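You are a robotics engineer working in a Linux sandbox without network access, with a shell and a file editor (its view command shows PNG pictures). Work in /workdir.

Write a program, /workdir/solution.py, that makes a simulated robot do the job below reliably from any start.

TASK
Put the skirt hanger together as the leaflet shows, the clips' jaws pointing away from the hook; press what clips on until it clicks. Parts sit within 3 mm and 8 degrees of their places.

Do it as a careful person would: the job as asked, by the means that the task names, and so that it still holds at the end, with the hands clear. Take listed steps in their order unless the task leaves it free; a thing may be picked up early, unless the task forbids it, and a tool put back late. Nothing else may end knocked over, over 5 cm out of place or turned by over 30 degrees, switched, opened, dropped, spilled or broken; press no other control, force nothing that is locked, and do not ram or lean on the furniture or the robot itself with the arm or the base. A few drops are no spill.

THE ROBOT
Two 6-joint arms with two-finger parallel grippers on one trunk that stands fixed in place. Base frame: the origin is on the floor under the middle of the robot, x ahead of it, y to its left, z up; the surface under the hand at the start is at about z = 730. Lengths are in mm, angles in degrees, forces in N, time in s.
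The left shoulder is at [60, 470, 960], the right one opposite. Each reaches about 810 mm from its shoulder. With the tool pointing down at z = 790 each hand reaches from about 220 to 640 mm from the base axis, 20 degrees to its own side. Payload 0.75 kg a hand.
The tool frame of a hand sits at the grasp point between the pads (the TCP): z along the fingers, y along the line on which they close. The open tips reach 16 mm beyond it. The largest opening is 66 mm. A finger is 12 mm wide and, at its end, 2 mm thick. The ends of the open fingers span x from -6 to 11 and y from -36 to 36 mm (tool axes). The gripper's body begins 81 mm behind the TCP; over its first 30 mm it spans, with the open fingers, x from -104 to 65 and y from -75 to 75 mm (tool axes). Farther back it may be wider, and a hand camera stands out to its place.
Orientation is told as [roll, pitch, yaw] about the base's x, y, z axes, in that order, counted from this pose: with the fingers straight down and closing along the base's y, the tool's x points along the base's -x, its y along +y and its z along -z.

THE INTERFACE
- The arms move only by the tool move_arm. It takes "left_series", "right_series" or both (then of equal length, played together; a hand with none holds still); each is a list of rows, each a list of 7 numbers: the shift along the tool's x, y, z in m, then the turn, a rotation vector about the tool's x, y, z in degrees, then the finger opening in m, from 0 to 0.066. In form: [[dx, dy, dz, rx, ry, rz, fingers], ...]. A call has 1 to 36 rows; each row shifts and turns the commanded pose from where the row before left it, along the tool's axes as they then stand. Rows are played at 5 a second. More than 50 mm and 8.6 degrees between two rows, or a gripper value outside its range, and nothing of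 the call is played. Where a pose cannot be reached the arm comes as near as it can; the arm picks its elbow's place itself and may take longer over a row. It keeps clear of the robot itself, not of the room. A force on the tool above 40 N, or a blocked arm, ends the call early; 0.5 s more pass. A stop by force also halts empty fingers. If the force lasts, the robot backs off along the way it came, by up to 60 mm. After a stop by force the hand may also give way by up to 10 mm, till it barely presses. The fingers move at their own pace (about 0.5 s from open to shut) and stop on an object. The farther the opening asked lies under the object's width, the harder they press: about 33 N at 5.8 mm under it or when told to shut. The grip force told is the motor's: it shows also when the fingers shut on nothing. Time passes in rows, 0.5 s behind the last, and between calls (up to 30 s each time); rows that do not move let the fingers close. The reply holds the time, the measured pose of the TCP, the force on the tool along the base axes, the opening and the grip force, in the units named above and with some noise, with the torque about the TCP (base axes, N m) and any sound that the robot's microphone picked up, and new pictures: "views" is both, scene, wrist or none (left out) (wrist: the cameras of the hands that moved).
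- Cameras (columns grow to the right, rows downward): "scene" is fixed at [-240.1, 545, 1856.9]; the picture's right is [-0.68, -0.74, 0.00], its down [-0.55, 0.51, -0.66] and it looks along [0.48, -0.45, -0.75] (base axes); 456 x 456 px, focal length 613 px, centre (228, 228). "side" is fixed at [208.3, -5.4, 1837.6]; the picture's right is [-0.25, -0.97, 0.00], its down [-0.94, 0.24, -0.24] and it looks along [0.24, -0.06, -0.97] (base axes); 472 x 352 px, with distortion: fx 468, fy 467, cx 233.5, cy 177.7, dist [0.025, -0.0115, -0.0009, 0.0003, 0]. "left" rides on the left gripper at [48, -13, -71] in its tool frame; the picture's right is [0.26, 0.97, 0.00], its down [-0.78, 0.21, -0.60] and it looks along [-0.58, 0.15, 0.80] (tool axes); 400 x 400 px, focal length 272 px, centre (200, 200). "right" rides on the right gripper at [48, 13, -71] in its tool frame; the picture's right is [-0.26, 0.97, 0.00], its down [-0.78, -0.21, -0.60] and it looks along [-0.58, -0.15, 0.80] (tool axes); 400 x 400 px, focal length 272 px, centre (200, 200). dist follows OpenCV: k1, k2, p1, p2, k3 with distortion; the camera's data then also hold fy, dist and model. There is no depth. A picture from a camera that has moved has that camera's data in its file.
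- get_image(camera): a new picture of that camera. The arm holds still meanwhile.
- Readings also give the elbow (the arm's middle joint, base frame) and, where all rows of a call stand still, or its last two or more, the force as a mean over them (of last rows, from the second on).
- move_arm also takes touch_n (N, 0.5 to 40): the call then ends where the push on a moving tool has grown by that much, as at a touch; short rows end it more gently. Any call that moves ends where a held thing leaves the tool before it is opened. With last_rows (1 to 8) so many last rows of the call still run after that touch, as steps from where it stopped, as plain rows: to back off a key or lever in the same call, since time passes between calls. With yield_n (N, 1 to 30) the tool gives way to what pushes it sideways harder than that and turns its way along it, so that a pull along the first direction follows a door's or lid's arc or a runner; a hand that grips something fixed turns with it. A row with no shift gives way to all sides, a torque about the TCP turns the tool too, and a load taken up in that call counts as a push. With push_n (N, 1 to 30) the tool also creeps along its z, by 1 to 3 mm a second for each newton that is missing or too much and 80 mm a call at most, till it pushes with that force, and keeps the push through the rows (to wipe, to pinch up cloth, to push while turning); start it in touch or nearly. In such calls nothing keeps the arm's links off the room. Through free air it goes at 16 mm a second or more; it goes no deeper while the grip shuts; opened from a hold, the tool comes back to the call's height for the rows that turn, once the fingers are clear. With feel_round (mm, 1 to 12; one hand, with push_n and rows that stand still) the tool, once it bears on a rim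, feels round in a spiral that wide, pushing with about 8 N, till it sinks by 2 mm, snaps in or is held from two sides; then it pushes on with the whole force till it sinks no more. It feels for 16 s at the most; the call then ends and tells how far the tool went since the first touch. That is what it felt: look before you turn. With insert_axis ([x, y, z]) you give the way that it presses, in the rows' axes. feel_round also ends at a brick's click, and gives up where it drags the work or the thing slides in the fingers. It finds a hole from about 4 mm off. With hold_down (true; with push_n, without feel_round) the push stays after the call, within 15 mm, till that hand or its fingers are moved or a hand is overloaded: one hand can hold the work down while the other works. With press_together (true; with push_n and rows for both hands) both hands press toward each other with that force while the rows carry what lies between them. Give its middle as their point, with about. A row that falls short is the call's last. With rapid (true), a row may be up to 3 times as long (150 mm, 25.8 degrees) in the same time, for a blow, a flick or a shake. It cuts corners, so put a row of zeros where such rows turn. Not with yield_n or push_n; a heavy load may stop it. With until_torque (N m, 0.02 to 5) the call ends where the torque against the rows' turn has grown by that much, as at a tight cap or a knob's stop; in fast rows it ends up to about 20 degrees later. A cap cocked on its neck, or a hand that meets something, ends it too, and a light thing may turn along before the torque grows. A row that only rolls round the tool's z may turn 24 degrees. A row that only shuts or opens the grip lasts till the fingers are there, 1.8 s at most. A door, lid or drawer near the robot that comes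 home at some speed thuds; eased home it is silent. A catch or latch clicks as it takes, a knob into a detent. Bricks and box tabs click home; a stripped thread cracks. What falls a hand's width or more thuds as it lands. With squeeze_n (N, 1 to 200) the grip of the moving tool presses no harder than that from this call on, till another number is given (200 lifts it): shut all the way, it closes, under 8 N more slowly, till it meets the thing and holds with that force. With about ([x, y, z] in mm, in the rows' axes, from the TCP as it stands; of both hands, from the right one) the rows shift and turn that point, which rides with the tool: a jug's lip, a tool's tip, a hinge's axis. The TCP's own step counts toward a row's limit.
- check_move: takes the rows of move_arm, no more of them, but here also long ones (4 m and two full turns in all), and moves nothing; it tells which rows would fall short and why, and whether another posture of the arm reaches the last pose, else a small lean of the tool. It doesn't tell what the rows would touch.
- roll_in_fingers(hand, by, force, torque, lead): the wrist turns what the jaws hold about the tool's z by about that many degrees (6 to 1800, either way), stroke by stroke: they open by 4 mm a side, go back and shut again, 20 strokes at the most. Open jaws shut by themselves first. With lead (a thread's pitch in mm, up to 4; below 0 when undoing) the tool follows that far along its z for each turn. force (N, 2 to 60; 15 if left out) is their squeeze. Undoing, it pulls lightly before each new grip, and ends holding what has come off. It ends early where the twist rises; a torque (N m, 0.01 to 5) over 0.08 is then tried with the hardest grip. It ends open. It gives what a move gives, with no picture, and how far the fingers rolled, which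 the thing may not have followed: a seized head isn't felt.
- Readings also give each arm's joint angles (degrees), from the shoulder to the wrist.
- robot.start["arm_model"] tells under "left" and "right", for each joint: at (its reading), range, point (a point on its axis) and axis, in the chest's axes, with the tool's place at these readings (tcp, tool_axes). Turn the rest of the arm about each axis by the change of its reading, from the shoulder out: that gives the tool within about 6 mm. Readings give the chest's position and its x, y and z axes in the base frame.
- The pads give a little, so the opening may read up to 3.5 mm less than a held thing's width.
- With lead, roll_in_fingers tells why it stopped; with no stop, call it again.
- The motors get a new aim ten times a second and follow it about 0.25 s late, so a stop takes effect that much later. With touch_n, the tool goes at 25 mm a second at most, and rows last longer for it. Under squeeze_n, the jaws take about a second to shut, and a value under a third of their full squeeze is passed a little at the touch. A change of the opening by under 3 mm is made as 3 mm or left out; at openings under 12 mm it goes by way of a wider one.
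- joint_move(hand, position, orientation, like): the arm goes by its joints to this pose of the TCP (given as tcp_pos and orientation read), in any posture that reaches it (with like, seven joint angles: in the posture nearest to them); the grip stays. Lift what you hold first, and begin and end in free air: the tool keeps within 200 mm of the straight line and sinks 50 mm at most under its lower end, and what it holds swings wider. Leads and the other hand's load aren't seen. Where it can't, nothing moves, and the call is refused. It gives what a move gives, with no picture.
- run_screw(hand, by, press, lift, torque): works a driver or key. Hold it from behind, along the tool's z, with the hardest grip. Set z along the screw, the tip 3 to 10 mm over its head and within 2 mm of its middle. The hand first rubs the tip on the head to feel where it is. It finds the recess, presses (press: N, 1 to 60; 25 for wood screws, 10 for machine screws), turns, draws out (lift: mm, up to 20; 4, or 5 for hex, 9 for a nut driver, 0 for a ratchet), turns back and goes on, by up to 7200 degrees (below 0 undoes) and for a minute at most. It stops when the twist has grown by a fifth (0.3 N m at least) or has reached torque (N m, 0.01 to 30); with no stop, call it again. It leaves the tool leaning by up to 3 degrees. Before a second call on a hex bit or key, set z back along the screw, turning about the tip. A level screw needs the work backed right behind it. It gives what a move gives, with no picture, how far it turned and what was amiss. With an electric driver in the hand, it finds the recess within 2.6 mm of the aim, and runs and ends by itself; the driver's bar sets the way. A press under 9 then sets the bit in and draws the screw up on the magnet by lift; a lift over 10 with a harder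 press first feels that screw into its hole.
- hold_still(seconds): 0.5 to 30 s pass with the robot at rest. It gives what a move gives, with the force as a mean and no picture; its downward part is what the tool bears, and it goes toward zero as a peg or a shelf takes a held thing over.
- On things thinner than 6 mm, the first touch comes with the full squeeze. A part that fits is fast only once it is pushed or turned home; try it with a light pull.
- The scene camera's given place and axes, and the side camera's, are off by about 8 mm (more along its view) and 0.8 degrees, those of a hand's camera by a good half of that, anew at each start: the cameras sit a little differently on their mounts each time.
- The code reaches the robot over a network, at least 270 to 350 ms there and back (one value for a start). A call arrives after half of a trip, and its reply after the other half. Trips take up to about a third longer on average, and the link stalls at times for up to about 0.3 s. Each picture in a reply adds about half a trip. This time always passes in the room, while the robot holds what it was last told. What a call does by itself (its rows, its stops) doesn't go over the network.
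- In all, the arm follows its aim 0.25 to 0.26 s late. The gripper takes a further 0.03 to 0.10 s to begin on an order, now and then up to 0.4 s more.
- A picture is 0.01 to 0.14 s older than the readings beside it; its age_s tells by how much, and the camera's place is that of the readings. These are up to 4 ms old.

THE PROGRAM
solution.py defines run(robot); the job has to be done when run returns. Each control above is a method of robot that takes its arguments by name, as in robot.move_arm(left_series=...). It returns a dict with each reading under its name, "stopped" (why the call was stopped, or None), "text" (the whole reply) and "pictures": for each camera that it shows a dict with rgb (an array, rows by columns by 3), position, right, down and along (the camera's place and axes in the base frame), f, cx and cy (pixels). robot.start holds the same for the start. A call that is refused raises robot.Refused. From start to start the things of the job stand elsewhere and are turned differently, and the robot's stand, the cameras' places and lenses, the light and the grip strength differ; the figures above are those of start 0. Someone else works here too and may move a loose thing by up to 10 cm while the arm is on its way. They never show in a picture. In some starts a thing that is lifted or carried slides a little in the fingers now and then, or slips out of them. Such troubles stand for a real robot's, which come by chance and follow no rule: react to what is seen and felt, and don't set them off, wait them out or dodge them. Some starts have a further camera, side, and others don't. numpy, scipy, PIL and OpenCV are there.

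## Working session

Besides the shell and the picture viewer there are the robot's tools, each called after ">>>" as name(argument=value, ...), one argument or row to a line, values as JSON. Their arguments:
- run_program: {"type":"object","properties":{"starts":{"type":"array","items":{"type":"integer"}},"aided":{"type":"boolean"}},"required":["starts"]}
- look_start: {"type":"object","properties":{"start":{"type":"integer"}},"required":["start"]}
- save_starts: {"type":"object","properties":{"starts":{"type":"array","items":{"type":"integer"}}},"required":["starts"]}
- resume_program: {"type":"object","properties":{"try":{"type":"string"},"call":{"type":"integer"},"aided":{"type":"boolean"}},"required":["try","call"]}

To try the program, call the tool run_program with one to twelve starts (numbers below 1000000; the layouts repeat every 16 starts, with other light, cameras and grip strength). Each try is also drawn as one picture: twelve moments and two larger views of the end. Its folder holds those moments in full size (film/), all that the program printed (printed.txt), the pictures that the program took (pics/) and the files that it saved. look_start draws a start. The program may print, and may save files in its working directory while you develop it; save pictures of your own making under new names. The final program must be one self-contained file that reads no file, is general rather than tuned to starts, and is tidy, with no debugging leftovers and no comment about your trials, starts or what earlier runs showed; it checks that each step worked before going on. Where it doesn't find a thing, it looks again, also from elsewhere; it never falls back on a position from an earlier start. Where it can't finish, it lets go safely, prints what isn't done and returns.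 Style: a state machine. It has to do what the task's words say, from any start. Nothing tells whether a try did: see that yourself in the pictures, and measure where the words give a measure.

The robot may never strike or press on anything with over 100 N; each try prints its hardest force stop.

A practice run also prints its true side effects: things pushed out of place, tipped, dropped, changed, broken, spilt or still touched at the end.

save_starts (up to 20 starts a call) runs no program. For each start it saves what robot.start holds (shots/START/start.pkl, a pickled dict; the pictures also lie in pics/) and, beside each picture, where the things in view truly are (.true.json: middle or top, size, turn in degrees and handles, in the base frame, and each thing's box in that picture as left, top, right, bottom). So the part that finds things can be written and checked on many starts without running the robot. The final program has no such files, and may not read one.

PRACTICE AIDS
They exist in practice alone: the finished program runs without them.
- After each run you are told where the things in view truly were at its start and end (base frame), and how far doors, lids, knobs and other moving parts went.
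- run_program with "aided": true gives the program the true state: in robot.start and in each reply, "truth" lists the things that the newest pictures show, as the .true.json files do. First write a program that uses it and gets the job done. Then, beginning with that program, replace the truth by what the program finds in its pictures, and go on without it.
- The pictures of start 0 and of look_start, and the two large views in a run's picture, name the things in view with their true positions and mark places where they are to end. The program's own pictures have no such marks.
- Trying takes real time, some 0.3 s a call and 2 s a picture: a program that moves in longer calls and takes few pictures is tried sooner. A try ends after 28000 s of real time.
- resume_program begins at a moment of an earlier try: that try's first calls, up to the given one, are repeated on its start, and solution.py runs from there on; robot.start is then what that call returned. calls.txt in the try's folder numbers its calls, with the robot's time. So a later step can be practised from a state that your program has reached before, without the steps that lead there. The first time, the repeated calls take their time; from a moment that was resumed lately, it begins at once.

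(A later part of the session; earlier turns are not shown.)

```bash
cd /workdir; cat src/g_work.py
```

```text
# ---------------------------------------------------------------------------- the parts and their ways

# stuff, lying, top: what a part looks like, at what height it is laid out, and how tall it is.
# period: the turn after which it is the same again.
# point, yaw, width: where and how turned the fingers' ends take it for its seat, and how wide it is there.
# play: how far from that point it may be taken just to be moved.
# ahead: how far the hand moves toward its camera's side to look straight down on what has to fit.
# aside, high: how far sideways, and how high over the table, the part is held to see the seat past it.
# rim, on: how high above its seat the part is when it just touches what it goes onto, and at most when it has gone on.
# middle, span: its holes or the ends of its slot lie at middle - span and middle + span.
# clicks: whether it clips on.
Kind = namedtuple("Kind", "stuff lying top period point yaw width play ahead aside high rim on middle span clicks")
KINDS = {
    "bar": Kind(STEEL, TRAY + 8, 5.4, 180, (0, 0, -1.5), 0, 11.8, (25, 0), 106, 18, 38, 13.1, 3.8, 0, (135, 0), False),
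    "strip": Kind(BROWN, TRAY + 8, 8.8, 180, (0, 0, 2.5), 90, 18, (0, 25), -28, 22, 33, 7.4, 3.8, 0, (0, 60), True),
    "clip": Kind(PINK, TRAY, 17.5, 360, (0, 0.9, 4), 0, 47, (0, 11), -20, 0, 32, 10.5, 5, 10.5, (12, 0), True),
    "hook": Kind(DARK, TRAY + 8, 7, 360, (0, -43, 2), 90, 54, (0, 0), -28, 0, 33, 13.4, 6, -43, (16, 0), False),
    "plate": Kind(BROWN, TRAY, 8.6, 180, (0, 0, 2.5), 0, 23.8, (18, 0), -20, 28, 34, 5.2, 3.3, 0, (16, 0), True),
    "marker": Kind(YELLOW, TRAY, 16.8, 180, (0, 0, 7), 90, 25.7, (0, 0), -22, 0, 37, 11.8, 6, 0, (0, 10), True),
    "cap": Kind(DARK, TRAY, 14, 30, (0, 0, 4), 0, 21.7, (0, 0), -25, 0, 32, 7.8, 4.7, 0, (0, 0), True)}

# The leaflet's steps: each part and its seat on the frame.
STEPS = ([("bar", flat(0, y, 7.6)) for y in BAR_YS]
         + [("strip", flat(k * LEG_X, BAR_YS[1], 13)) for k in (1, -1)]
         + [("clip", flat(k * CLIP_X, y - 10.5, 2.5)) for y in BAR_YS for k in (-1, 1)]
         + [("hook", flat(0, RAIL_Y + 43, 7.8)), ("plate", flat(0, RAIL_Y, 16)), ("marker", flat(0, 114, 4.2))]
         + [("cap", flat(k * LEG_X, RAIL_Y, 7.8)) for k in (-1, 1)])

# Where a part is laid down to be taken anew: the long ones on the frame, where both hands reach, the others beside it.
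STAGES = {"bar": [flat(0, -54, 7.6), flat(0, 6, 7.6)], "strip": [flat(-111, BAR_YS[1], 13)]}
ASIDE = flat(85, 148, 0, 90)

# An arm takes a part at the source with a grasp and brings it to a target on the frame, which is its seat if final.
Move = namedtuple("Move", "cost arm source grasp width target final")


def hanger_shape(count):
    """The frame after so many steps. Until the plate holds it, the hook droops and is no guide to the frame's place."""
    shape, droop = frame_shape(), pose((0, -32, 0), rot((-7, 0, 0))) @ pose((0, 32, 0))
    for k, (name, seat) in enumerate(STEPS[:count], 1):
        fast = name != "hook" or k < count
        shape.add(SHAPES[name], seat if fast else seat @ droop, fast)
    return shape


def lookalikes(parts, stuff):
    """The corners of each block of those parts that are made of the stuff."""
    return [act(T, corners) for name, T in parts if KINDS[name].stuff == stuff for *_, corners in SHAPES[name].blocks]


class Work(Bench):
    """What is known of the parts, how the next one can be moved, and how it is seen."""

    def __init__(self, robot):
        super().__init__(robot)
        self.done = 0
        self.loose = {name: [] for name in KINDS}
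        self.move = self.held = self.appears = self.taken = None
        self.rim, self.fumbles, self.layings = np.zeros((0, 3)), 0, 0

    @property
    def name(self):
        return STEPS[self.done][0]

    @property
    def seat(self):
        return STEPS[self.done][1]

    @property
    def stages(self):
        return STAGES.get(self.name, [ASIDE])

    @property
    def stage(self):
        return self.stages[0]

    @property
    def kind(self):
        return KINDS[self.name]

    @property
    def shape(self):
        return SHAPES[self.name]

    @property
    def box(self):
        return np.array([*self.shape.size[:2], self.kind.top])

    @property
    def long_axis(self):
        return np.eye(3)[self.shape.size[:2].argmax()]

    @property
    def arm(self):
        return self.move.arm

    @property
    def target(self):
        return self.frame @ self.move.target

    @property
    def placed(self):
        return [(name, self.frame @ seat) for name, seat in STEPS[:self.done]]

    @property
    def lying(self):
        return [(name, T) for name, poses in self.loose.items() for T in poses]

    def nearest(self, part):
        return min(self.arms, key=lambda arm: np.linalg.norm(part[:3, 3] - arm.chain.points[1]))

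    # ------------------------------------------------------------------------ choosing moves

    def reaches(self, arm, start, goal):
        """Tells whether the arm can carry a part from one pose of its tool to another."""
        begin, end = (raised(T, LOW + 20 - T[2, 3]) for T in (start, goal))
        return (all(arm.joints(T, margin=3) is not None for T in (goal, drawn_back(goal, 10)))
                and all(arm.joints(T) is not None for T in (begin, drawn_back(start, 12)))
                and arm.line(arm.joints(begin), end, level=True) is not None)

    def lookout(self, arm, tool, aside=0.0):
        """The tool's pose shifted so that the camera looks straight down on the part's place, as far as it reaches."""
        along = unit(tool[:3, 0] * (1, 1, 0))
        ahead = self.kind.ahead - 36 * (tool[:3, 2] @ along)
        goals = (pose(along * shift + np.cross(along, UP) * aside * arm.side) @ tool for shift in (ahead, 0.6 * ahead))
        return next((T for T in goals if arm.joints(raised(T, CLEAR - T[2, 3]), margin=4) is not None
                     and arm.joints(T, margin=4) is not None), tool)

    def room(self, tool, width):
        """How far the fingers may stand off a part on each side before they meet something."""
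        near = [act(inv(tool) @ T, SHAPES[name].points) for name, T in self.lying if 8 < apart(T, tool) < 160]
        x, y, z = np.vstack([*near, act(inv(tool), self.rim), act(inv(tool) @ self.frame, self.hanger.points)]).T
        up = TIP[2] - z
        beside = (up > -1) & (x > -3 - 0.36 * up) & (x < 11 + 0.2 * up)
        return (np.abs(y) - 2.1 - 0.44 * up)[beside].min(initial=99) - width / 2

    def cramp(self, tool, width):
        """The cost of a grasp for want of room. After vain tries, chance has a say so that another one is taken."""
        vain = self.fumbles + max(0, self.layings - 2)
        return 4 * max(0, 5 - self.room(tool, width)) + 12 * vain * self.random.random()

    def easiest(self, moves):
        return next((m for m in sorted(moves, key=lambda m: m.cost)
                     if self.reaches(m.arm, m.source @ m.grasp, self.frame @ m.target @ m.grasp)), None)

    def level_move(self, arm, source, target, final):
        """The easiest way for an arm to take the upright part from a pose to a place on the frame, or None."""
        kind, moves = self.kind, []
        spins = [flat(0, 0, 0, spin) for spin in range(0, 360, kind.period)]

        def strains(poses, base, grasp):
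            qs = [(T, arm.joints(base @ T @ grasp)) for T in poses]
            return [(T, 2 * max(0, 12 - arm.chain.margin(q)) + 0.02 * abs(q[5])) for T, q in qs if q is not None]

        def poor_view(tool):
            return 0.4 * max(0, abs(kind.ahead) - 20 - apart(self.lookout(arm, raised(tool, 25)), tool))

        for turn, lean in product((0, 180)[:1 + (len(spins) < 3)], (0, 8, -8, 16, -16, 24, -24, 32)):
            grasp = pinch(kind.point, kind.yaw + turn, lean)
            starts = [(T, cost + self.cramp(T @ grasp, kind.width))
                      for T, cost in strains([source @ spin for spin in spins], np.eye(4), grasp)]
            goals = [(T, cost + poor_view(self.frame @ T @ grasp))
                     for T, cost in strains([target @ spin for spin in spins], self.frame, grasp)]
            moves += [Move(abs(lean) + a + b, arm, start, grasp, kind.width, goal, final)
                      for (start, a), (goal, b) in product(starts, goals)]
        return self.easiest(moves)

    def route(self, source):
        """The first move on the upright part's easiest way to its seat, or None."""
        stage, moves = self.frame @ self.stage, []
        for arm in self.arms:
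            moves.append(self.level_move(arm, source, self.seat, True))
            if self.name in STAGES and apart(source, stage) > 30:
                first = self.level_move(arm, source, self.stage, False)
                second = first and self.level_move(self.other(arm), stage, self.seat, True)
                moves.append(second and first._replace(cost=12 + 0.2 * first.cost + second.cost))
        return min(filter(None, moves), key=lambda m: m.cost, default=None)

    def holds(self, part):
        """Grasps of the part however it lies, each with the width between the pads and a cost."""
        size, play = self.box, np.array([*self.kind.play, 0])
        middle, up = np.array([*self.kind.point[:2], size[2] / 2]), part[2, :3]
        for axis, sense, shift, depth in product(np.eye(3), (1, -1), (0, 1, -1), (0.75, 0.1, -0.25)):
            width, slant = size @ axis, abs(up @ axis)
            if width > 56 or slant > 0.62 or shift and not np.cross(play, axis).any():
                continue
            down = unit(axis * (up @ axis) - up)
            half = (size / 2 / np.maximum(np.abs(down), 0.01)).min()
            axes = np.c_[np.cross(sense * axis, down), sense * axis, down]
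            for lean in (0, 20, -20, 38, -38) if half * (1 + depth) > 4.5 else ():
                tips = middle + shift * play + down * (depth * half - 0.06 * abs(lean))
                grasp = pose(tips, axes @ rot((0, lean, 0))) @ pose(-TIP)
                if act(part, tips)[2] - slant * (width / 2 + 4) > TABLE - 2.5:
                    yield grasp, width, self.cramp(part @ grasp, width) + 8 * (abs(shift) + 0.75 - depth)

    def rests(self, part):
        """Poses at the stage from which the part falls upright, or onto a face nearer to that, each with a cost."""
        size = self.box
        for up in np.vstack([np.eye(3), -np.eye(3)]):
            turn, tall = righting(part, up), size @ np.abs(up)
            angle = np.linalg.norm(turn) if part[2, :3] @ up > -0.7 else np.inf
            wide = size @ np.abs(np.cross(up, unit(turn) @ part[:3, :3]))
            for short in (0, min(angle, 1.25 * np.degrees(np.arctan2(wide, tall)) - 27)) if angle < 180 else ():
                heading = yaw_of(pose(R=rot(turn)) @ part)
                R = rot(unit(turn) * (angle - max(0, short))) @ part[:3, :3]
                for stage, spin in product(self.stages, range(0, 360, 180 if size.max() > 100 else 45)):
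                    T = pose(R=rot(UP * (spin - heading)) @ R) @ pose(-self.shape.centre)
                    yield stage @ raised(T, -self.shape.heights(T)[0]), (1 - up[2]) * (70 + tall) + 0.3 * short

    def asides(self, arm, source, grasp, width, cost, rests):
        """The moves that bring the part with a grasp to one of the rests."""
        tilts = [(target, price, 180 - tilt_of(target @ grasp)) for target, price in rests]
        cost += 0.01 * (180 - tilt_of(source @ grasp)) ** 2
        return [Move(cost + price + 0.01 * tilt ** 2, arm, source, grasp, width, target, False)
                for target, price, tilt in tilts if tilt < 48]

    def rescue(self, part):
        """The easiest way to lay aside a part that lies askew, has tumbled or is hemmed in, or None.

        A long part upside down on the frame is taken with slanting fingers, which roll it part of the way as they shut.
        """
        sources, moves = [part], []
        if self.kind.period < 90:
            sources = [part @ flat(0, 0, 0, np.degrees(np.arctan2(-part[2, 0], part[2, 1])))]
        if self.name in STAGES and tilt_of(part) > 160 and self.is_staged(part):
            sources = [raised(self.rolled(part, angle), 0.55 * self.kind.top) for angle in (54, -54)]
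        for source in sources:
            rests = list(self.rests(source))
            moves += [move for grasp, width, cost in self.holds(source) for arm in self.arms
                      if arm.joints(source @ grasp, margin=4) is not None
                      for move in self.asides(arm, source, grasp, width, cost, rests)]
        return self.easiest(moves)

    def rolled(self, part, angle):
        middle = pose(UP * self.kind.top / 2)
        return part @ middle @ pose(R=rot(self.long_axis * angle)) @ inv(middle)

    def is_staged(self, part):
        return any(apart(part, self.frame @ stage) < 15 for stage in self.stages)

    # ------------------------------------------------------------------------ seeing the part

    def fit_lying(self, views, guess, attempts, others=()):
        """Fit the part near a guess: level if that will do, else tilted, else tumbled. It may lie either way round."""
        for view in views:
            view.blind |= view.covered(lookalikes(self.placed, self.kind.stuff), 4)
        shape, random = self.shape, self.random
        centre, length = pose(shape.centre), shape.size[:2].max()
        along, turns = self.long_axis, {"clip": (0, 180), "marker": (0, 90), "cap": range(0, 180, 30)}.get(self.name, (0,))
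        level = pose(act(guess, shape.centre), rot(righting(guess, UP)) @ guess[:3, :3])

        def merit(fit):
            return fit.share - 0.1 * ramp(tilt_of(fit.pose), 3, 6)

        best = max((fit_views(views, shape, guess @ centre @ flat(0, 0, 0, turn) @ inv(centre), (5, 5, 3, 0.7, 0.7, 4),
                              pose(act(guess, self.kind.point)), others) for turn in turns[:2]), key=merit)
        seen = best.seen
        for attempt in range(attempts):
            if merit(best) > (0.86 if attempt < 16 else 0.72):
                break
            views = views[1:] + views[:1]
            tilts = np.where(along, 15, min(20, 1200 / length)) * (1, 1, 0) * (attempt >= 16)
            roll = random.uniform(-180, 180) if attempt >= 32 and (length < 100 or attempt % 2) else 0
            R = rot(UP * random.choice(turns)) @ rot(random.normal(size=3) * tilts) @ rot(along * roll)
            middle = level @ pose(random.normal(size=3) * (3 + along * length / 18), R)
            sight = unit(views[0].camera[:3, 3] - middle[:3, 3]) if len(views) == 1 else UP
            rise = TABLE + random.uniform(0, 13) - shape.heights(middle @ inv(centre))[0]
            middle = pose(sight * rise / sight[2]) @ middle
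            fit = fit_views(views, shape, middle @ inv(centre), (6, 6, 5, *(0.7 + tilts / 2 + 5 * UP)), middle, others)
            low = shape.heights(fit.pose)[0] - TABLE
            if merit(fit) > merit(best) + 0.03 and fit.seen > 0.6 * seen and -6 < low < 28:
                best = fit
        return best._replace(pose=self.right_way_up(views, best.pose, guess, others))

    def right_way_up(self, views, part, guess, others):
        """Of the poses that give the same outline, the one that a bar's ribs tell, or else the nearest to the guess."""
        if self.name == "cap":
            return part @ flat(0, 0, 0, -yaw_of(inv(guess) @ part))
        if self.name not in ("bar", "strip", "plate"):
            return part

        def likelihood(T):
            fits = [view.fit(SHAPES["ribs"], T, (1.5, 0.7, 0.7, 0.5, 0.1, 0.1), T, others)
                    for view in views if self.name == "bar"]
            return sum(fit.seen * (fit.share - 0.25) for fit in fits) + T[:3, 2] @ guess[:3, 2]

        return max(part, self.rolled(part, 180), key=likelihood)

    def lies_flat(self, part):
        return tilt_of(part) < min(5, 630 / self.shape.size.max())

    def flatten(self, view, part, others):
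        """The exact pose of a part that lies flat."""
        floor = min(TABLE, TRAY, self.kind.lying, self.frame[2, 3] + self.stage[2, 3], key=lambda z: abs(z - part[2, 3]))
        return view.fit(self.shape, levelled(part, 0.35 * floor + 0.65 * part[2, 3]), (2, 2, 0.1, 0.1, 0.1, 1),
                        pose(act(view.camera, (0, 0, 90))), others).pose

    def find_rim(self, view, part):
        """Take note of a tray's rim near the part: it is where the green ends."""
        xs, ys = (part[k, 3] + np.arange(-70, 71, 2) for k in (0, 1))
        cells = np.dstack([*np.meshgrid(xs, ys), np.full((71, 71), TRAY_RIM)])
        points = act(inv(view.camera), cells)
        uv = view.pixels(points)
        shown = view.shows(points) & (view.sample(view.covered([act(part, self.shape.corners)], 3), uv) == 0)
        green = (shown & (view.sample(view.looks_like(GREEN), uv) > 0.5)).astype(np.uint8)
        tray = np.zeros_like(green)
        if green.sum() > 60:
            cv2.fillConvexPoly(tray, cv2.convexHull(cv2.findNonZero(green)), 1)
        outside = (shown & (tray == 0)).astype(np.uint8)
        self.rim = cells[cv2.dilate(outside, np.ones((5, 5), np.uint8)) & tray > 0]

    def miss(self, part):
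        """How far beside and how far above their seats the holes of the part are."""
        holes = np.outer((-1, 1), (*self.kind.span, 0)) + (0, self.kind.middle, 0)
        seen = act(inv(self.frame @ self.seat) @ part, holes)
        off = min((seen[::k] - holes for k in (1, -1)[:1 + (self.kind.period < 360)]), key=np.linalg.norm)
        return np.abs(off[:, :2]).max(), off[:, 2].max()

    def fit_held(self, guess, slack=1.0):
        arm = self.arm
        return arm.view().fit(self.shape, arm.tool @ guess, np.array((1.5, 0.5, 1.5, 0.4, 1.5, 0.5)) * slack,
                              arm.tool @ pose(TIP))

    def holding(self):
        return self.arm.width > self.move.width - 5

    def see_held(self):
        """Take note of how far the part has slid since it was taken. Tells whether it was seen."""
        fit = self.fit_held(self.appears)
        if fit.share < 0.7:
            fit = max(fit, self.fit_held(self.appears, 4), key=lambda f: f.share)
        if fit.share < 0.45:
            log("UNSEEN", fit.share)
            return False
        self.appears = inv(self.arm.tool) @ fit.pose
        sight = pose(TIP - 3 * UP, rot((0, -27, 0)))
        slide = untwist(inv(sight) @ self.appears @ inv(self.taken[1]) @ sight)
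        log("held", fit.share, fit.seen, slide, self.arm.width)
        slide *= np.abs(slide) > (0.7, 0.7, 2, 1.5, 0.8, 1)
        self.held = sight @ twist(slide) @ inv(sight) @ self.taken[0]
        return True

    def over_target(self, height, offset=np.eye(4)):
        """The tool's pose that has the held part so high over its target."""
        return raised(self.target @ offset, height) @ inv(self.held)

    def hover(self):
        """How high over its target the held part is clear of the hanger."""
        return self.kind.high - self.shape.heights(self.move.target)[0]

    def standing(self):
        """The held part's pose in its target's frame, taken at the fingers."""
        point = pose((*self.kind.point[:2], 0))
        return untwist(inv(self.target @ point) @ self.arm.tool @ self.held @ point)

    def clicked(self):
        return any(sound in arm.heard for arm in self.arms for sound in ("snap", "click"))
```

```bash
cd /workdir; cat src/e_arm.py; cat exp/flip.py; cat exp/drops.py; cat tools/build.sh
```

```text
# ---------------------------------------------------------------------------- arms

JOINTS = [0, 1, 3, 4, 5, 6]
OPEN = 66.0
CLEAR = TABLE + 75  # the empty hand travels at this height
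LOW = TABLE + 38  # what it carries stays above this height
TRUNK_FRONT = 184.0
HAND_HULL = np.array([(65, 0, -90), (12, 77, -90), (12, -77, -90), (-14, 77, -90), (-14, -77, -90), (-104, 20, -105),
                      (-104, -20, -105), (0, 45, 0), (0, -45, 0)])
TIP = np.array([3.8, 0.0, 15.7])


def pinch(point, yaw, lean=0.0):
    """The tool's pose that brings the middle of the fingers' ends to a point."""
    return pose(point, hand(yaw, lean)) @ pose(-TIP)


def drawn_back(tool, height):
    """The tool's pose so much higher, reached between the planes of its pads."""
    way = UP - tool[:3, 1] * tool[2, 1]
    return pose(way * height / way[2]) @ tool


def euler(angles):
    return rot((0, 0, angles[2])) @ rot((0, angles[1], 0)) @ rot((angles[0], 0, 0)) @ HAND_DOWN


def euler_of(R):
    R = R @ HAND_DOWN
    return np.degrees([np.arctan2(R[2, 1], R[2, 2]), -np.arcsin(R[2, 0]), np.arctan2(R[1, 0], R[0, 0])])


class Chain:
    """An arm's kinematics as its motors read it."""

    def __init__(self, model, chest):
        self.at, self.limits = np.array(model["at"])[JOINTS], np.array(model["range"])[JOINTS]
        self.points = act(chest, np.array(model["point"])[JOINTS])
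        self.axes = unit(np.array(model["axis"])[JOINTS]) @ chest[:3, :3].T
        u, _, v = np.linalg.svd(np.array(model["tool_axes"]).T)
        self.tool = chest @ pose(model["tcp"], u @ v)

    def forward(self, q, jacobian=False):
        """The tool's pose, and how it shifts (mm) and turns (degrees) per degree of each joint."""
        R, t, points, axes = np.eye(3), np.zeros(3), [], []
        for point, axis, angle in zip(self.points, self.axes, q - self.at):
            points.append(R @ point + t)
            axes.append(R @ axis)
            turn = rot(axes[-1] * angle)
            R, t = turn @ R, turn @ (t - points[-1]) + points[-1]
        T = pose(t, R) @ self.tool
        if not jacobian:
            return T
        return T, np.vstack([np.radians(np.cross(axes, T[:3, 3] - points)).T, np.transpose(axes)])

    def inverse(self, goal, q):
        """Joint angles near q that give the goal, or None."""
        scale = np.array([1, 1, 1, 3.5, 3.5, 3.5])
        for _ in range(25):
            T, J = self.forward(q, True)
            miss = np.r_[goal[:3, 3] - T[:3, 3], rotvec(goal[:3, :3] @ T[:3, :3].T)] * scale
            if np.linalg.norm(miss) < 0.02:
                return q
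            J = J * scale[:, None]
            step = np.linalg.solve(J.T @ J + 0.003 * np.eye(6), J.T @ miss)
            q = q + step * min(1, 25 / np.abs(step).max())
        return None

    def solve(self, goal):
        """Joint angles for the goal with the elbow up and the wrist unflipped, or None."""
        wrist = act(goal, (0, 0, -200)) - self.points[1]
        distance, across = np.linalg.norm(wrist), np.linalg.norm(wrist[:2])
        if not 230 < distance < 592:
            return None
        bend = np.degrees(np.arccos(distance / 606))
        slope = np.degrees(np.arctan2(wrist[2], across))
        bearing = np.degrees(np.arctan2(wrist[1], wrist[0]))
        q = np.array([bearing * self.axes[0, 2], 78.7 - slope - bend, 11.3 + 2 * bend, 0, 90 + slope - bend, 0])
        rest = rotvec(self.forward(q)[:3, :3].T @ goal[:3, :3])[2]
        q[5] = rest * np.sign(self.axes[5] @ self.tool[:3, 2])
        q = self.inverse(goal, q)
        if q is not None:
            q[5] = wrap(q[5])
        return q

    def margin(self, q):
        """Degrees to the nearest joint limit, to a straight elbow or to a straight wrist."""
        return min((q - self.limits[:, 0]).min(), (self.limits[:, 1] - q).min(), q[2] - 33, q[4] - 8)


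class Setback(Exception):
    """A move was stopped, or is out of reach."""


class Arm:
    """An arm that is commanded in true poses: it makes up for its readings' errors and for its joints' friction."""
    SLACK = np.array([0.27, 0.12, 0.22, 0.12, 0.1, 0.3])  # degrees of friction in an unloaded joint
    SAG = np.array([(0, 0, 0, 0, 0, 0), (0, 3.1, -0.9, 0, -1.6, 0), (0, 0, 1.8, 0, -1.3, 0), (0, 0, 0, 3, 0, 0),
                    (0, 0, 0, 0, 1.4, 0), (0, 0, 0, 0, 0, 0)])  # degrees per metre of the tool's levers
    GRAIN = np.array([0.04, 0.06, 0.08, 0.2, 0.2, 0.2])
    STIFFNESS = np.array([0.75, 4.0, 3.4, 0.18, 0.65, 0.18])  # N m per degree

    def __init__(self, robot, name):
        self.robot, self.name, start = robot, name, robot.start
        self.side = 1 if name == "left" else -1
        self.chain = Chain(start["arm_model"][name], pose(start["chest position"], np.array(start["chest axes"]).T))
        self.error = np.zeros(13)
        self.drawn_mount = pose((48, -12.7 * self.side, -71.1),
                                rot((-31.18, -24.0, 72.42) if name == "left" else (-25.7, -33.39, 100.81)))
        self.mount, self.mount_fits = self.drawn_mount, []
        self.white = table_white(start["pictures"][name]["rgb"])
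        self.opening, self.hang, self.heard = OPEN, None, ""
        self.berth, self.wall, self.leaflet = 380.0 * self.side, -np.inf, (np.inf, 0.0)
        self.more_sag, self.more_slack = np.zeros(6), np.zeros(6)
        self.read(start)
        self.command, self.commanded = self.q, self.measured

    def read(self, reply):
        self.reply = reply
        self.measured = pose(reply[self.name + "_tcp_pos"], euler(reply[self.name + "_orientation"]))
        q = np.array(reply[self.name + "_joint angles"])[JOINTS]
        exact = self.chain.inverse(self.measured, q)
        self.q = q if exact is None else exact
        self.width = reply[self.name + "_grip_width"]
        self.force = np.array(reply[self.name + "_ft_force"])
        self.heard += str(reply.get("heard", ""))

    def true_pose(self, q, error=None):
        error = self.error if error is None else error
        return pose(error[6:9]) @ self.chain.forward(q + error[:6])

    def camera_pose(self, q, error=None):
        error = self.error if error is None else error
        slide = unit(self.mount[:3, 3] - TIP) * error[12]
        return self.true_pose(q, error) @ pose(slide, rot(error[9:12])) @ self.mount

    @property
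    def tool(self):
        return self.true_pose(self.q)

    @property
    def laden(self):
        return self.hang is not None

    def collides(self, tool, margin):
        """Tells whether the hand would meet the table, the wall on the right or the leaning leaflet."""
        x, y, z = act(tool, HAND_HULL).T
        return (z[:-2].min() < TABLE + 21 + margin or y.min() < self.wall + margin
                or ((x - 0.47 * (z - TABLE) > self.leaflet[0] - margin) & (y > self.leaflet[1])).any())

    def joints(self, goal, near=None, margin=1.5):
        """The readings at which the tool truly has the goal pose, or None if it is out of reach."""
        if self.collides(goal, 2 * margin):
            return None
        goal = pose(-self.error[6:9]) @ goal
        q = self.chain.solve(goal) if near is None else self.chain.inverse(goal, near + self.error[:6])
        if q is None or self.chain.margin(q - self.error[:6]) < margin:
            return None
        q = q - self.error[:6]
        x, _, z = act(self.chain.forward(q), HAND_HULL).T
        return None if ((z < 930) & (x < TRUNK_FRONT + 2 * margin)).any() else q

    def line(self, begin, goal, step=35.0, level=False):
        """Joint angles along a straight line, one set a row, or None. If level, what is held does not tilt on the way."""
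        end = self.joints(goal)
        if end is None:
            return None
        origin = self.true_pose(begin)
        turn = np.abs(end - begin)[[0, 3, 4, 5]].sum()
        count = int(max(np.linalg.norm((goal - origin)[:3, 3]) / step, turn / 7.5)) + 1
        parts = np.arange(1, count + 1) / count
        axes = [self.true_pose(begin + f * (end - begin))[:3, :3] for f in parts]
        if level:
            swing = sum(yaw_of(b @ a.T) for a, b in zip([origin[:3, :3]] + axes, axes))
            swing += wrap(yaw_of(goal @ inv(origin)) - swing)
            rest = rotvec(origin[:3, :3].T @ rot(-UP * swing) @ goal[:3, :3])
            axes = [rot(UP * swing * f) @ origin[:3, :3] @ rot(rest * f) for f in parts]
        line = [begin]
        for f, R in zip(parts, axes):
            near = line[-1] if level else begin + f * (end - begin)
            q = self.joints(pose(origin[:3, 3] + f * (goal - origin)[:3, 3], R), near, 0)
            strays = q is None or np.abs(q - near).max() > 20
            if strays and level:
                return None
            line.append(near if strays else q)
        return line[1:]

    def levers(self, q):
        """Each joint's lever, in metres, for a weight at the tool."""
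        return -np.degrees(self.chain.forward(q, True)[1][2]) / 1000

    def aim(self, q, sense):
        """The command that brings the joints to q in a sense. Sag and friction both grow with the load."""
        sag = self.SAG @ self.levers(q)
        return q - sag - self.more_sag + sense * (self.SLACK + 0.5 * np.abs(sag) + self.more_slack)

    def aims(self, path):
        """The commands that make the joints follow a path despite their friction, and each joint's last sense."""
        aims, q, aim, sense = [], self.q, self.command, np.zeros(6)
        for goal in path:
            moves = np.abs(goal - q) > self.GRAIN
            sense = np.where(moves, np.sign(goal - q), sense)
            aim = np.where(sense == 0, aim, self.aim(goal, sense))
            q = np.where(moves, goal, q)
            aims.append(aim)
        return aims, sense

    def play(self, aims, rest=1, look=False, **options):
        """Send joint commands as rows, and then rest rows that stand still."""
        commands = [self.command]
        for aim in aims:
            q = commands[-1]
            step = untwist(inv(self.chain.forward(q)) @ self.chain.forward(aim))
            parts = int(max(np.linalg.norm(step[:3]) / 45, np.linalg.norm(step[3:]) / 8)) + 1
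            commands += [q + (aim - q) * (k + 1) / parts for k in range(parts)]
        commands = commands[1:] + commands[-1:] * rest
        while commands:
            batch, commands = commands[:36], commands[36:]
            self.send(batch, **options, **({"views": "wrist"} if look and not commands else {}))

    def send(self, commands, **options):
        """One call. The robot rounds each row, so the next one makes up for that."""
        rows, T = [], self.commanded
        for q in commands:
            step = untwist(inv(T) @ self.chain.forward(q))
            shift, turn = step[:3].round(1), step[3:].round(2)
            rows.append([*(shift / 1000).tolist(), *turn.tolist(), self.opening / 1000])
            T = T @ pose(shift, rot(turn))
        self.read(self.robot.move_arm(**{self.name + "_series": rows}, **options))
        self.command, self.commanded = commands[-1], T
        if self.reply["stopped"] or any("out of reach" in key for key in self.reply):
            self.resume()
            raise Setback

    def resume(self):
        """Command the arm to where it is, so that its command is known."""
        aim = self.aim(self.q, 0)
        T = self.chain.forward(aim)
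        position, angles = T[:3, 3].round(1), euler_of(T[:3, :3]).round(1)
        self.read(self.robot.joint_move(hand=self.name, position=position.tolist(), orientation=angles.tolist(),
                                        like=np.insert(aim, 2, 0).tolist()))
        self.command, self.commanded = aim, pose(position, euler(angles))

    def go(self, *goals, step=35.0, free=True, **options):
        """Go through the goals. In free air, what the joints fall short by tells how they sag and rub."""
        path = [self.q]
        for goal in goals:
            line = self.line(path[-1], goal, step, self.laden)
            if line is None:
                raise Setback
            path += line
        aims, sense = self.aims(path[1:])
        self.play(aims, **options)
        if free:
            miss = np.clip(self.q - path[-1], -1, 1) * np.abs(sense)
            self.more_sag = 0.9 * self.more_sag + 0.5 * miss
            self.more_slack = 0.7 * self.more_slack - 0.2 * sense * miss

    def is_at(self, goal, within):
        return np.linalg.norm((self.tool - goal)[:3, 3] * (1, 1, 0.8)) < within

    def settle(self, goal, within):
        """Go to a goal in free air, and again while the hand has come to rest too far off it."""
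        for _ in range(3):
            self.go(goal, step=8)
            if self.is_at(goal, within):
                break

    def descend(self, goal, height):
        """Come down to the goal from so high above it."""
        for _ in range(3):
            self.settle(drawn_back(goal, height), 1.5)
            self.go(goal, step=6, free=False)
            if self.is_at(goal, 2):
                break
        if self.tool[2, 3] > goal[2, 3] + 3:
            raise Setback

    def in_reach(self, goal):
        """The goal, shifted toward the middle of the arm's reach as far as it has to be."""
        inward = unit((np.array([450, 350 * self.side, 0]) - goal[:3, 3]) * (1, 0.3, 0))
        goals = (pose(inward * shift) @ goal for shift in (0, 3, 7, 12, 20, 35, 60))
        return next((T for T in goals if self.joints(T) is not None), goal)

    def lift(self, height, **options):
        """Draw the hand up, and once more if it has stayed too low."""
        rise = raised if self.laden else drawn_back
        start, goal = (self.in_reach(rise(self.tool, h)) for h in (min(11, height / 2), height))
        self.go(start, goal, step=6, **options)
        if self.tool[2, 3] < goal[2, 3] - 3:
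            self.go(goal, step=6, **options)

    def bear_down(self, force):
        """Press straight down by so many newtons more, or less."""
        push, steps = self.levers(self.q) * force / self.STIFFNESS, int(abs(force) / 3) + 1
        self.play([self.command + push * (k + 1) / steps for k in range(steps)], 2)

    def grip(self, opening, **options):
        self.opening = float(np.clip(opening, 0, OPEN))
        self.play([], rest=3, **options)

    def travel(self, goal, **options):
        """Go to the goal by a way that stays above everything on the table."""
        if goal is None:
            raise Setback
        here, level = self.tool, LOW + self.hang if self.laden else CLEAR
        stops = [self.in_reach(raised(T, level - T[2, 3])) for T in (here, goal) if T[2, 3] < level - 2]
        self.go(*(stops if apart(here, goal) > 15 else []), goal, **options)

    def park(self):
        """Make way for the other arm."""
        goal = pose((300, 380 * self.side, 930), hand(-20 * self.side))
        if self.laden:
            goal = pose((380, self.berth, LOW + self.hang + 3), self.tool[:3, :3])
        if apart(self.tool, goal) > 25:
            self.travel(goal)

    def over(self, point, yaw, height, lean=0.0):
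        """A pose in reach that points the fingers at a place from some way off, as upright as may be."""
        across = unit(np.cross(point - self.chain.points[1], UP))
        for tilt in (0, 10, 20, 30, -10, 40):
            R = rot(across * tilt) @ hand(yaw, lean)
            T = pose(point - R[:, 2] * height, R)
            if self.joints(T) is not None and self.joints(raised(T, max(0, CLEAR - T[2, 3]))) is not None:
                return T
        return None

    def bearing(self, point):
        """The yaw at which the hand is not twisted when it is over a point."""
        return np.degrees(np.arctan2(*(point - self.chain.points[1])[1::-1]))

    def look(self):
        self.play([], look=True)

    def picture(self):
        if self.name not in self.reply.get("pictures", {}):
            self.look()
        return self.reply["pictures"][self.name]

    def view(self):
        """What the hand's camera sees now."""
        view = View(self.picture(), self.camera_pose(self.q), self.white)
        view.mask_fingers(self.tool, self.width)
        return view

    def find_mount(self):
        """Find how the camera sits on the hand, from the open fingers in its picture."""
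        view, fingers = View(self.picture(), np.eye(4), self.white), finger_shape(self.width)

        def fit_from(shift):
            return view.fit(fingers, pose(shift) @ inv(self.drawn_mount), (3.2, 3.2, 6, 0.35, 0.35, 0.35), np.eye(4))

        fit = max((fit_from(UP * z) for z in (0, -12, 12)), key=lambda f: f.share)
        for _ in range(2):
            fit = max(fit_from((fit.pose @ self.drawn_mount)[:3, 3]), fit, key=lambda f: f.share)
        if fit.share > 0.75:
            self.mount_fits.append(untwist(fit.pose @ self.drawn_mount))
            self.mount = self.drawn_mount @ inv(twist(np.median(self.mount_fits, axis=0)))




# ---- practice harness: make the program turn a part upside down
_rwu=Job.right_way_up; FAKE={2:'on',3:'on'}; STOP_AT=5
def right_way_up(self,views,part,guess,others):
    if FAKE.get(self.done)=='fake' and self.name=='bar':
        T=self.rolled(_rwu(self,views,part,self.rolled(guess,180),others),180)
        if tilt_of(T)>20: return T
        FAKE[self.done]=None; log('FAKE off')
    return _rwu(self,views,part,guess,others)
Job.right_way_up=right_way_up
_choose=Job.choose
def choose(self):
    if FAKE.get(self.done)=='on' and self.layings:
        FAKE[self.done]='fake'; log('FAKE on'); self.leads=[self.rolled(self.leads[0],180)]
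    return None if self.done>=STOP_AT else _choose(self)
Job.choose=choose


# ---- practice harness: drop the held part on its way
_carry=Job.carry; _DROPS=set(); _RNG=[]
CHANCE=dict(bar=0.25,strip=0.4,clip=0.3,hook=0.8,plate=0.8,marker=0.8,cap=0.6)
def carry(self):
    if not _RNG: _RNG.append(np.random.default_rng(int(self.robot.start['pictures']['left']['rgb'].sum()) if 'left' in self.robot.start.get('pictures',{}) else 1))
    rng=_RNG[0]; key=(self.done,self.move.final)
    if key not in _DROPS and self.layings<2:
        _DROPS.add(key)
        if rng.random()<CHANCE[self.name] and self.reaches(self.arm,self.arm.tool,self.over_target(0)):
            arm=self.arm; self.other(arm).park()
            goal=self.over_target(0); level=LOW+arm.hang
            arm.go(raised(arm.tool,level-arm.tool[2,3]))
            line=arm.line(arm.q,raised(goal,level-goal[2,3]),35,True)
            if line:
                k=int(rng.integers(1,len(line)+1))
                arm.play(arm.aims(line[:k])[0],rest=0)
                long=self.shape.size.max()>100
                tilt=rng.normal(size=3)*(22,22,0) if not long else (arm.tool@self.held)[:3,self.shape.size.argmax()]*rng.normal()*20+rng.normal(size=3)*(4,4,0)
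                tip=act(arm.tool,TIP); T=pose(tip+UP*rng.uniform(0,12),rot(np.clip(tilt,-35,35)))@pose(-tip)@arm.tool
                if arm.joints(T) is not None and arm.line(arm.q,T) is not None:
                    arm.play(arm.aims(arm.line(arm.q,T))[0],rest=0)
                log('TESTDROP',self.name,P(arm.tool@self.held))
                arm.grip(arm.width+14); arm.grip(0)
                raise Setback
    return _carry(self)
Job.carry=carry
#!/bin/bash
# usage: build.sh [mark file [extra file]] : development build
cd /workdir
cat src/*.py tools/dev.py $2 > solution.py
if [ -n "$1" ]; then echo "STATE='$(base64 -w0 $1)'" >> solution.py; fi
cat src/*.py > tools/lib.py
python3 -m py_compile solution.py
```

```bash
cd /workdir; diff /tmp/src_040/g_work.py src/g_work.py | grep -E '^[<]' | head -120; echo ------; diff /tmp/src_040/h_job.py src/h_job.py | grep -E '^[<]' | head -80; cat src/b_shapes.py | sed -n 1,117p
```

```text
< STAGES = {"bar": flat(0, -54, 7.6), "strip": flat(-111, BAR_YS[1], 13)}
<         return STAGES.get(self.name, ASIDE)
<         return (arm.joints(goal, margin=3) is not None and arm.joints(begin) is not None
<         size, play = self.shape.size, np.array([*self.kind.play, 0])
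<         middle = np.array([*self.kind.point[:2], size[2] / 2])
<         up = part[2, :3]
<             if size @ axis > 56 or abs(up @ axis) > 0.55 or shift and not np.cross(play, axis).any():
<             for lean in (0, 20, -20, 38, -38) if half * (1 + depth) > 5 else ():
<                 yield grasp, size @ axis, self.cramp(part @ grasp, size @ axis) + 8 * (abs(shift) + 0.75 - depth)
<         size = self.shape.size
<             for short in (0, min(angle, np.degrees(np.arctan2(wide, tall)) - 18)) if angle < 180 else ():
<                 for spin in range(0, 360, 180 if size.max() > 100 else 45):
<                     yield self.stage @ raised(T, -self.shape.heights(T)[0]), (1 - up[2]) * (40 + tall) + 0.3 * short
<         """The easiest way to lay aside a part that lies askew, has tumbled or is hemmed in, or None."""
<             part = part @ flat(0, 0, 0, np.degrees(np.arctan2(-part[2, 0], part[2, 1])))
<         rests = list(self.rests(part))
<         return self.easiest(move for grasp, width, cost in self.holds(part) for arm in self.arms
<                             if arm.joints(part @ grasp, margin=4) is not None
<                             for move in self.asides(arm, part, grasp, width, cost, rests))
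<     def fit_lying(self, view, guess, others=(), attempts=80):
<         along = np.eye(3)[shape.size[:2].argmax()]
<         turns = {"clip": (0, 180), "marker": (0, 90), "cap": range(0, 180, 30)}.get(self.name, (0,))
<         best = max((view.fit(shape, guess @ centre @ flat(0, 0, 0, turn) @ inv(centre), (5, 5, 3, 0.7, 0.7, 4),
<                              pose(act(guess, self.kind.point)), others) for turn in turns[:2]), key=merit)
<             roll = random.uniform(-180, 180) if attempt >= 32 and (length < 100 or attempt % 4 == 0) else 0
<             sight = unit(view.camera[:3, 3] - middle[:3, 3])
<             fit = view.fit(shape, middle @ inv(centre), (6, 6, 5, *(0.7 + tilts / 2 + 5 * UP)), middle, others)
<             if merit(fit) > merit(best) + 0.03 and fit.seen > 0.6 * seen and -6 < shape.heights(fit.pose)[0] - TABLE < 28:
<         spin = yaw_of(inv(guess) @ best.pose) if self.name == "cap" else 0
<         return best._replace(pose=best.pose @ flat(0, 0, 0, -spin))
<         """The part's pose if it lies flat and upright, or None."""
<         if tilt_of(part) > min(5, 630 / self.shape.size.max()):
<             return None
------
<         self.astray = self.located = False
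<             known = [act(T, corners) for n, T in self.lying if KINDS[n].stuff == kind.stuff
<                      for *_, corners in SHAPES[n].blocks]
<         self.part = self.leads.pop()
<             plan = self.look_around(self.nearest(self.part), self.part[:3, 3])
<         known = [act(T, corners) for name, T in self.placed + self.lying if KINDS[name].stuff == kind.stuff
<                  for *_, corners in SHAPES[name].blocks]
<         self.leads = [T for score, T in found[::-1] if score > max(0.4, 0.7 * found[0][0])]
<         """Find the part's exact pose from near by, and decide which hand takes it and how."""
<         part, move = self.part, None
<             move = self.route(part) if tilt_of(part) < 5 else None
<             arm = move.arm if move else self.nearest(part)
<             point = act(part, self.kind.point)
<             if move:
<                 part = move.source
<                 log("move", arm.name, move.cost, P(move.source), P(move.grasp), move.final)
<                 goal = self.lookout(arm, raised(levelled(part, part[2, 3]) @ move.grasp, 32))
<             else:
<                 goal = arm.over(point + rot(UP * arm.bearing(point)) @ (20, 0, 0), arm.bearing(point), 60)
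<             if goal is None:
<                 return self.choose
<             arm.travel(goal, look=True)
<             view, others = arm.view(), [(self.hanger, self.frame)]
<             fit = self.fit_lying(view, part, others)
<             if fit.share < 0.55 or fit.seen < 30 or self.is_placed(fit.pose):
<                 return self.choose
<             if self.pushes < 3 and self.miss(fit.pose)[0] < 2.5 and tilt_of(fit.pose) < 20:
<                 self.move = self.route(self.frame @ self.seat)
<                 return self.check if self.move else self.find_frame
<             change, flattened = inv(part) @ fit.pose, self.flatten(view, fit.pose, others)
<             part = fit.pose if flattened is None else flattened
<             self.find_rim(view, part)
<             room = self.room(part @ move.grasp, move.width) if move else np.inf
<             log("level", P(part), flattened is not None, room, len(self.rim))
<             if np.linalg.norm(change[:2, 3]) < 6 and np.linalg.norm(rotvec(change[:3, :3])) < 20 and (look or room > 3):
<         else:
<             move = None
<         self.part = part
<         cramped = room < 3 and apart(part, self.frame @ self.stage) > 15
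<         if flattened is None or not move or cramped or self.fumbles % 3 == 2:
<             move = self.rescue(part)
<             log("RESCUE", move and (move.arm.name, round(move.cost), P(move.source @ move.grasp), move.width,
<                                     P(move.target), P(move.target @ move.grasp)))
<             if not move:
<                 return self.choose
<             self.part = move.source
<             self.other(move.arm).park()
<             move.arm.opening = OPEN
<             move.arm.travel(raised(move.source @ move.grasp, 35))
<         self.move = move
<         return self.pick
<     def is_placed(self, part):
<         return any(name == self.name and apart(T, part) < 8 and tilt_of(part) < 10 for name, T in self.placed)
<         arm.opening = min(OPEN, width + 2 * np.clip(self.room(goal, width) - 1.5, 3.5, 7.5))
<         fit = self.fit_lying(arm.view(), self.target, attempts=0 if self.clicked() else 30)
<         in_place = fit.share > 0.45 and beside < 3.5
# ---------------------------------------------------------------------------- shapes

WOOD, STEEL, PIN, BROWN, PINK, LABEL, YELLOW, DARK, RIB, HOLE, FINGER, GREEN = range(12)


def rectangle(x0, x1, y0, y1):
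    return np.array([(x0, y0), (x1, y0), (x1, y1), (x0, y1)], float)


def arc(x, y, radius, count, start=0, stop=360):
    a = np.radians(np.linspace(start, stop, count, endpoint=stop - start != 360))
    radius = radius * 2 / (1 + np.cos((a[1] - a[0]) / 2))
    return np.c_[x + radius * np.cos(a), y + radius * np.sin(a)]


class Shape:
    """A rigid thing: points on its edges, which are sought in pictures, and convex blocks, which hide."""

    def __init__(self, step=2.0):
        self.step, self.rows, self.blocks = step, [], []

    def edge(self, a, b, face1, face2, stuff, radius=0.0, crisp=False):
        """An edge between two faces; a crisp one shows even where both faces do."""
        a, b = np.asarray(a, float), np.asarray(b, float)
        length = np.linalg.norm(b - a)
        count = max(1, round(length / self.step))
        for f in (np.arange(count) + 0.5) / count:
            self.rows.append([*(a + f * (b - a)), *((b - a) / length), *face1, *face2,
                              radius, crisp, stuff, length / count])

    def wall(self, line, z0, z1, stuff, radius=0.0, crisp=False, closed=True, rim_only=False):
        """An upright wall along a line that has the material on its left."""
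        ahead = unit(np.roll(line, -1, 0) - line)
        if not closed:
            ahead[-1] = ahead[-2]
        out = np.c_[ahead[:, 1], -ahead[:, 0], np.zeros(len(line))]
        before = np.roll(out, 1, 0)
        core = np.c_[line, np.zeros(len(line))] - radius * (out + before) / (1.001 + (out * before).sum(1))[:, None]
        low, high = UP * (z0 + radius), UP * (z1 - radius)
        for i in range(len(line) if closed else len(line) - 1):
            a, b = core[i], core[(i + 1) % len(line)]
            self.edge(a + high, b + high, UP, out[i], stuff, radius, crisp or rim_only)
            if not rim_only:
                self.edge(a + low, b + low, -UP, out[i], stuff, radius)
                if closed or i:
                    self.edge(a + low, a + high, before[i], out[i], stuff, radius)

    def block(self, outline, z0, z1, stuff):
        ahead = unit(np.roll(outline, -1, 0) - outline)
        out = np.c_[ahead[:, 1], -ahead[:, 0], np.zeros(len(outline))]
        corners = np.array([(x, y, z) for x, y in outline for z in (z0, z1)])
        self.blocks.append((np.vstack([out, UP, -UP]), np.r_[(out[:, :2] * outline).sum(1), z1, -z0], stuff, corners))

    def prism(self, outline, z0, z1, stuff, **style):
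        self.wall(outline, z0, z1, stuff, **style)
        self.block(outline, z0, z1, stuff)

    def underside(self, outline, stuff):
        """An outline that is sought only where the shape shows from below."""
        for a, b in zip(outline, np.roll(outline, -1, 0)):
            self.edge((*a, 0), (*b, 0), -UP, 0.05 * unit(np.cross((*(b - a), 0), UP)) - UP, stuff, crisp=True)

    def hole(self, x, y, radius, z):
        self.wall(arc(x, y, radius, 20)[::-1], 0, z, HOLE, rim_only=True)
        self.underside(arc(x, y, radius, 20)[::-1], HOLE)

    def add(self, other, T, edges=True):
        """Take in another shape at the pose T."""
        rows = np.array(other.rows, float)
        rows[:, :12] = (rows[:, :12].reshape(-1, 3) @ T[:3, :3].T).reshape(-1, 12)
        rows[:, :3] += T[:3, 3]
        self.rows += rows.tolist() if edges else []
        for normals, offsets, stuff, corners in other.blocks:
            normals = normals @ T[:3, :3].T
            self.blocks.append((normals, offsets + normals @ T[:3, 3], stuff, act(T, corners)))
        return self.done()

    def done(self):
        rows = np.array(self.rows, float)
        self.points, self.along, self.face1, self.face2 = (rows[:, i:i + 3] for i in (0, 3, 6, 9))
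        self.radius, self.crisp, self.length = rows[:, 12], rows[:, 13] > 0, rows[:, 15]
        self.stuff = rows[:, 14].astype(int)
        self.corners = np.vstack([corners for *_, corners in self.blocks] or self.points)
        self.size = np.ptp(self.corners, axis=0)
        self.centre = self.corners.min(0) + self.size / 2
        return self

    def heights(self, T):
        """How high the lowest and the highest corner are at the pose T."""
        z = act(T, self.corners)[:, 2]
        return z.min(), z.max()

    def contour(self, eye):
        """Edge points as seen from eye, their outward sense, and which are outline and which crease."""
        sight = unit(eye - self.points)
        shows1, shows2 = (self.face1 * sight).sum(1) > 0, (self.face2 * sight).sum(1) > 0
        outline, crease = shows1 != shows2, shows1 & shows2 & self.crisp
        both = self.face1 + self.face2
        out = unit(np.cross(self.along, sight))
        out *= np.sign((out * np.where(outline[:, None], both, self.face2 - self.face1)).sum(1) + 1e-9)[:, None]
        points = self.points + self.radius[:, None] * np.where(outline[:, None], out, unit(both))
        return points, out, outline, crease

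    def hides(self, eye, points, backed_by=None):
        """Which points lie behind a block, or in front of a block of the stuff backed_by."""
        hidden = np.zeros(len(points), bool)
        rays = points - eye
        reach = 1 - 1 / np.linalg.norm(rays, axis=1)
        for normals, offsets, stuff, _ in self.blocks:
            slope = normals @ rays.T
            t = (offsets - normals @ eye)[:, None] / np.where(np.abs(slope) < 1e-9, 1e-9, slope)
            enter, leave = np.where(slope < 0, t, -1e9).max(0), np.where(slope >= 0, t, 1e9).min(0)
            limit = reach if backed_by is None else np.where(backed_by == stuff, 9, reach)
            hidden |= (enter < leave) & (leave > 0) & (enter < limit)
        return hidden
```

```bash
cd /workdir; cat src/c_parts.py
```

```text
# Each part's origin is the middle of its underside. The frame's +y points to the hook.
TABLE, TRAY, TRAY_RIM = 730.0, 735.0, 741.0
LEG_X, RAIL_Y, BAR_YS, CLIP_X, HOOK_PIN_X = 135.0, 86.0, (36.0, -24.0, -84.0), 75.0, 16.0


def frame_shape():
    s = Shape(2.5)
    s.prism(rectangle(-146, 146, 73.5, 98.5), 0, 7.8, WOOD, radius=1)
    for k in (-1, 1):
        s.prism(rectangle(k * LEG_X - 8.8, k * LEG_X + 8.8, -97.8, 74.5), 0, 7.6, WOOD, radius=1)
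        for x, y, top in [(LEG_X, y, 20.7) for y in BAR_YS] + [(LEG_X, RAIL_Y, 15.6), (HOOK_PIN_X, RAIL_Y, 21.2)]:
            s.prism(arc(k * x, y, 2.9, 12), 7.8, top - 1.6, PIN)
            s.wall(arc(k * x, y, 1.9, 10), 0, top, STEEL, rim_only=True)
    return s.done()


def ribs_shape():
    """What tells a bar's top from its underside."""
    s = Shape()
    s.block(rectangle(-144, 144, -5.9, 5.9), 0, 5.4, STEEL)
    for x in (-89.7, -60.3, 60.3, 89.7):
        s.prism(rectangle(x - 1.4, x + 1.4, -5.9, 5.9), 5.4, 8.2, RIB)
    return s.done()


def bar_shape():
    s = ribs_shape()
    s.wall(rectangle(-144, 144, -5.9, 5.9), 0, 5.4, STEEL, rim_only=True)
    s.underside(rectangle(-144, 144, -5.9, 5.9), STEEL)
    for k in (-1, 1):
        s.edge((k * 144, -5.9, 0), (k * 144, 5.9, 0), -UP, (k, 0, 0), STEEL)
        s.hole(k * LEG_X, 0, 3.5, 5.4)
    return s.done()


def strip_shape():
    s = Shape()
    s.prism(rectangle(-9, 9, -74, 74), 0, 8.8, BROWN, crisp=True)
    for y in (-60, 0, 60):
        s.hole(0, y, 3.25, 8.8)
    return s.done()


def clip_shape():
    """A wedge with the jaws at its thin end (-y) and the slot for the bar under its thick end."""
    profile = np.array([(-22.6, 0), (4.1, 0), (4.1, 10.1), (16.9, 10.1), (16.9, 0), (24.4, 0), (24.4, 18.7),
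                        (17, 18.6), (-22.6, 11), (-5, 10.1), (24.4, 10.1), (4.1, 16.1), (-5, 14.4)])
    body, spring = Shape(1.5), Shape(1.5)
    body.wall(profile[:9], -11.8, 11.8, PINK, radius=0.7)
    for corners in ([0, 1, 11, 8], [4, 5, 6, 7], [9, 10, 6, 7, 12]):
        body.block(profile[corners], -11.8, 11.8, PINK)
    spring.wall(rectangle(-3.05, 3.05, -13.5, 12.6), 0, 0, LABEL, rim_only=True)
    return Shape().add(body, pose(R=np.eye(3)[[2, 0, 1]])).add(spring, twist((0, 0, 15.6, 10.5, 0, 0)))


def hook_shape():
    s = Shape(1.5)
    s.prism(rectangle(-26.9, 26.9, -53.8, -32.1), 0, 7, DARK, crisp=True)
    s.prism(rectangle(-4.8, 4.8, -33, 5), 0.5, 7.5, DARK, crisp=True)
    for k in (-1, 1):
        s.hole(k * HOOK_PIN_X, -43, 3.7, 7)
    outer, inner = arc(0.4, 28.3, 27.2, 30, -75, 195), arc(0.4, 28.3, 18.9, 30, -75, 195)
    s.wall(outer, 0.5, 7.5, DARK, crisp=True, closed=False)
    s.wall(inner[::-1], 0.5, 7.5, DARK, crisp=True, closed=False)
    for i in range(0, 27, 3):
        s.block(np.array([inner[i], outer[i], outer[i + 3], inner[i + 3]]), 0.5, 7.5, DARK)
    return s.done()


def plate_shape():
    s = Shape(1.5)
    s.prism(rectangle(-35.9, 35.9, -11.9, 11.9), 0, 8.6, BROWN, crisp=True)
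    for k in (-1, 1):
        s.hole(k * HOOK_PIN_X, 0, 3.35, 8.6)
    return s.done()


def marker_shape():
    s = Shape(1.2)
    s.prism(rectangle(-12.85, 12.85, -10.9, 10.9), 11.8, 16.8, YELLOW, crisp=True)
    s.prism(rectangle(-12.85, -5.9, -10.9, 10.9), 0, 12.3, YELLOW)
    s.prism(rectangle(5.9, 12.85, -10.9, 10.9), 0, 12.3, YELLOW)
    return s.done()


def cap_shape():
    s = Shape(1.2)
    s.prism(arc(0, 0, 10.85, 40), 0, 14, DARK, radius=1)
    return s.done()


def finger_shape(opening):
    """The outline of both fingers in the tool frame."""
    s = Shape()
    for k in (-1, 1):
        def at(x, y, z):
            return x, k * (y + opening / 2), z
        inward, near = np.array([0, -k, 0.0]), np.array([1.0, 0, 0])
        s.edge(at(0.5, 0, 15.7), at(7.2, 0, 15.7), inward, inward, FINGER, crisp=True)
        s.edge(at(-2.1, 0.27, 13), at(-17.6, 4.55, -30), inward, inward, FINGER, crisp=True)
        s.edge(at(9.4, 3.6, 12.1), at(15.86, 17.7, -20), near, near, FINGER, crisp=True)
    s.done()
    s.contour = lambda eye: (s.points, s.face1, s.crisp, ~s.crisp)
    return s


FINGER_PIECES = ([(-1.1, 0, 15.7), (8.7, 0, 15.7), (8.7, 2.1, 15.7), (-1.1, 2.1, 15.7), (-28, 7.4, -59),
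                  (16, 17, -20), (16, 3, -21), (18, 26, -37)],
                 [(-18, 6, -30), (19, 5, -25), (12, 28, -28), (30, 6, -52), (27, 58, -64), (-24, 7, -67),
                  (-20, 60, -65)])
SHAPES = {"frame": frame_shape(), "bar": bar_shape(), "ribs": ribs_shape(), "strip": strip_shape(),
          "clip": clip_shape(), "hook": hook_shape(), "plate": plate_shape(), "marker": marker_shape(),
          "cap": cap_shape()}
```

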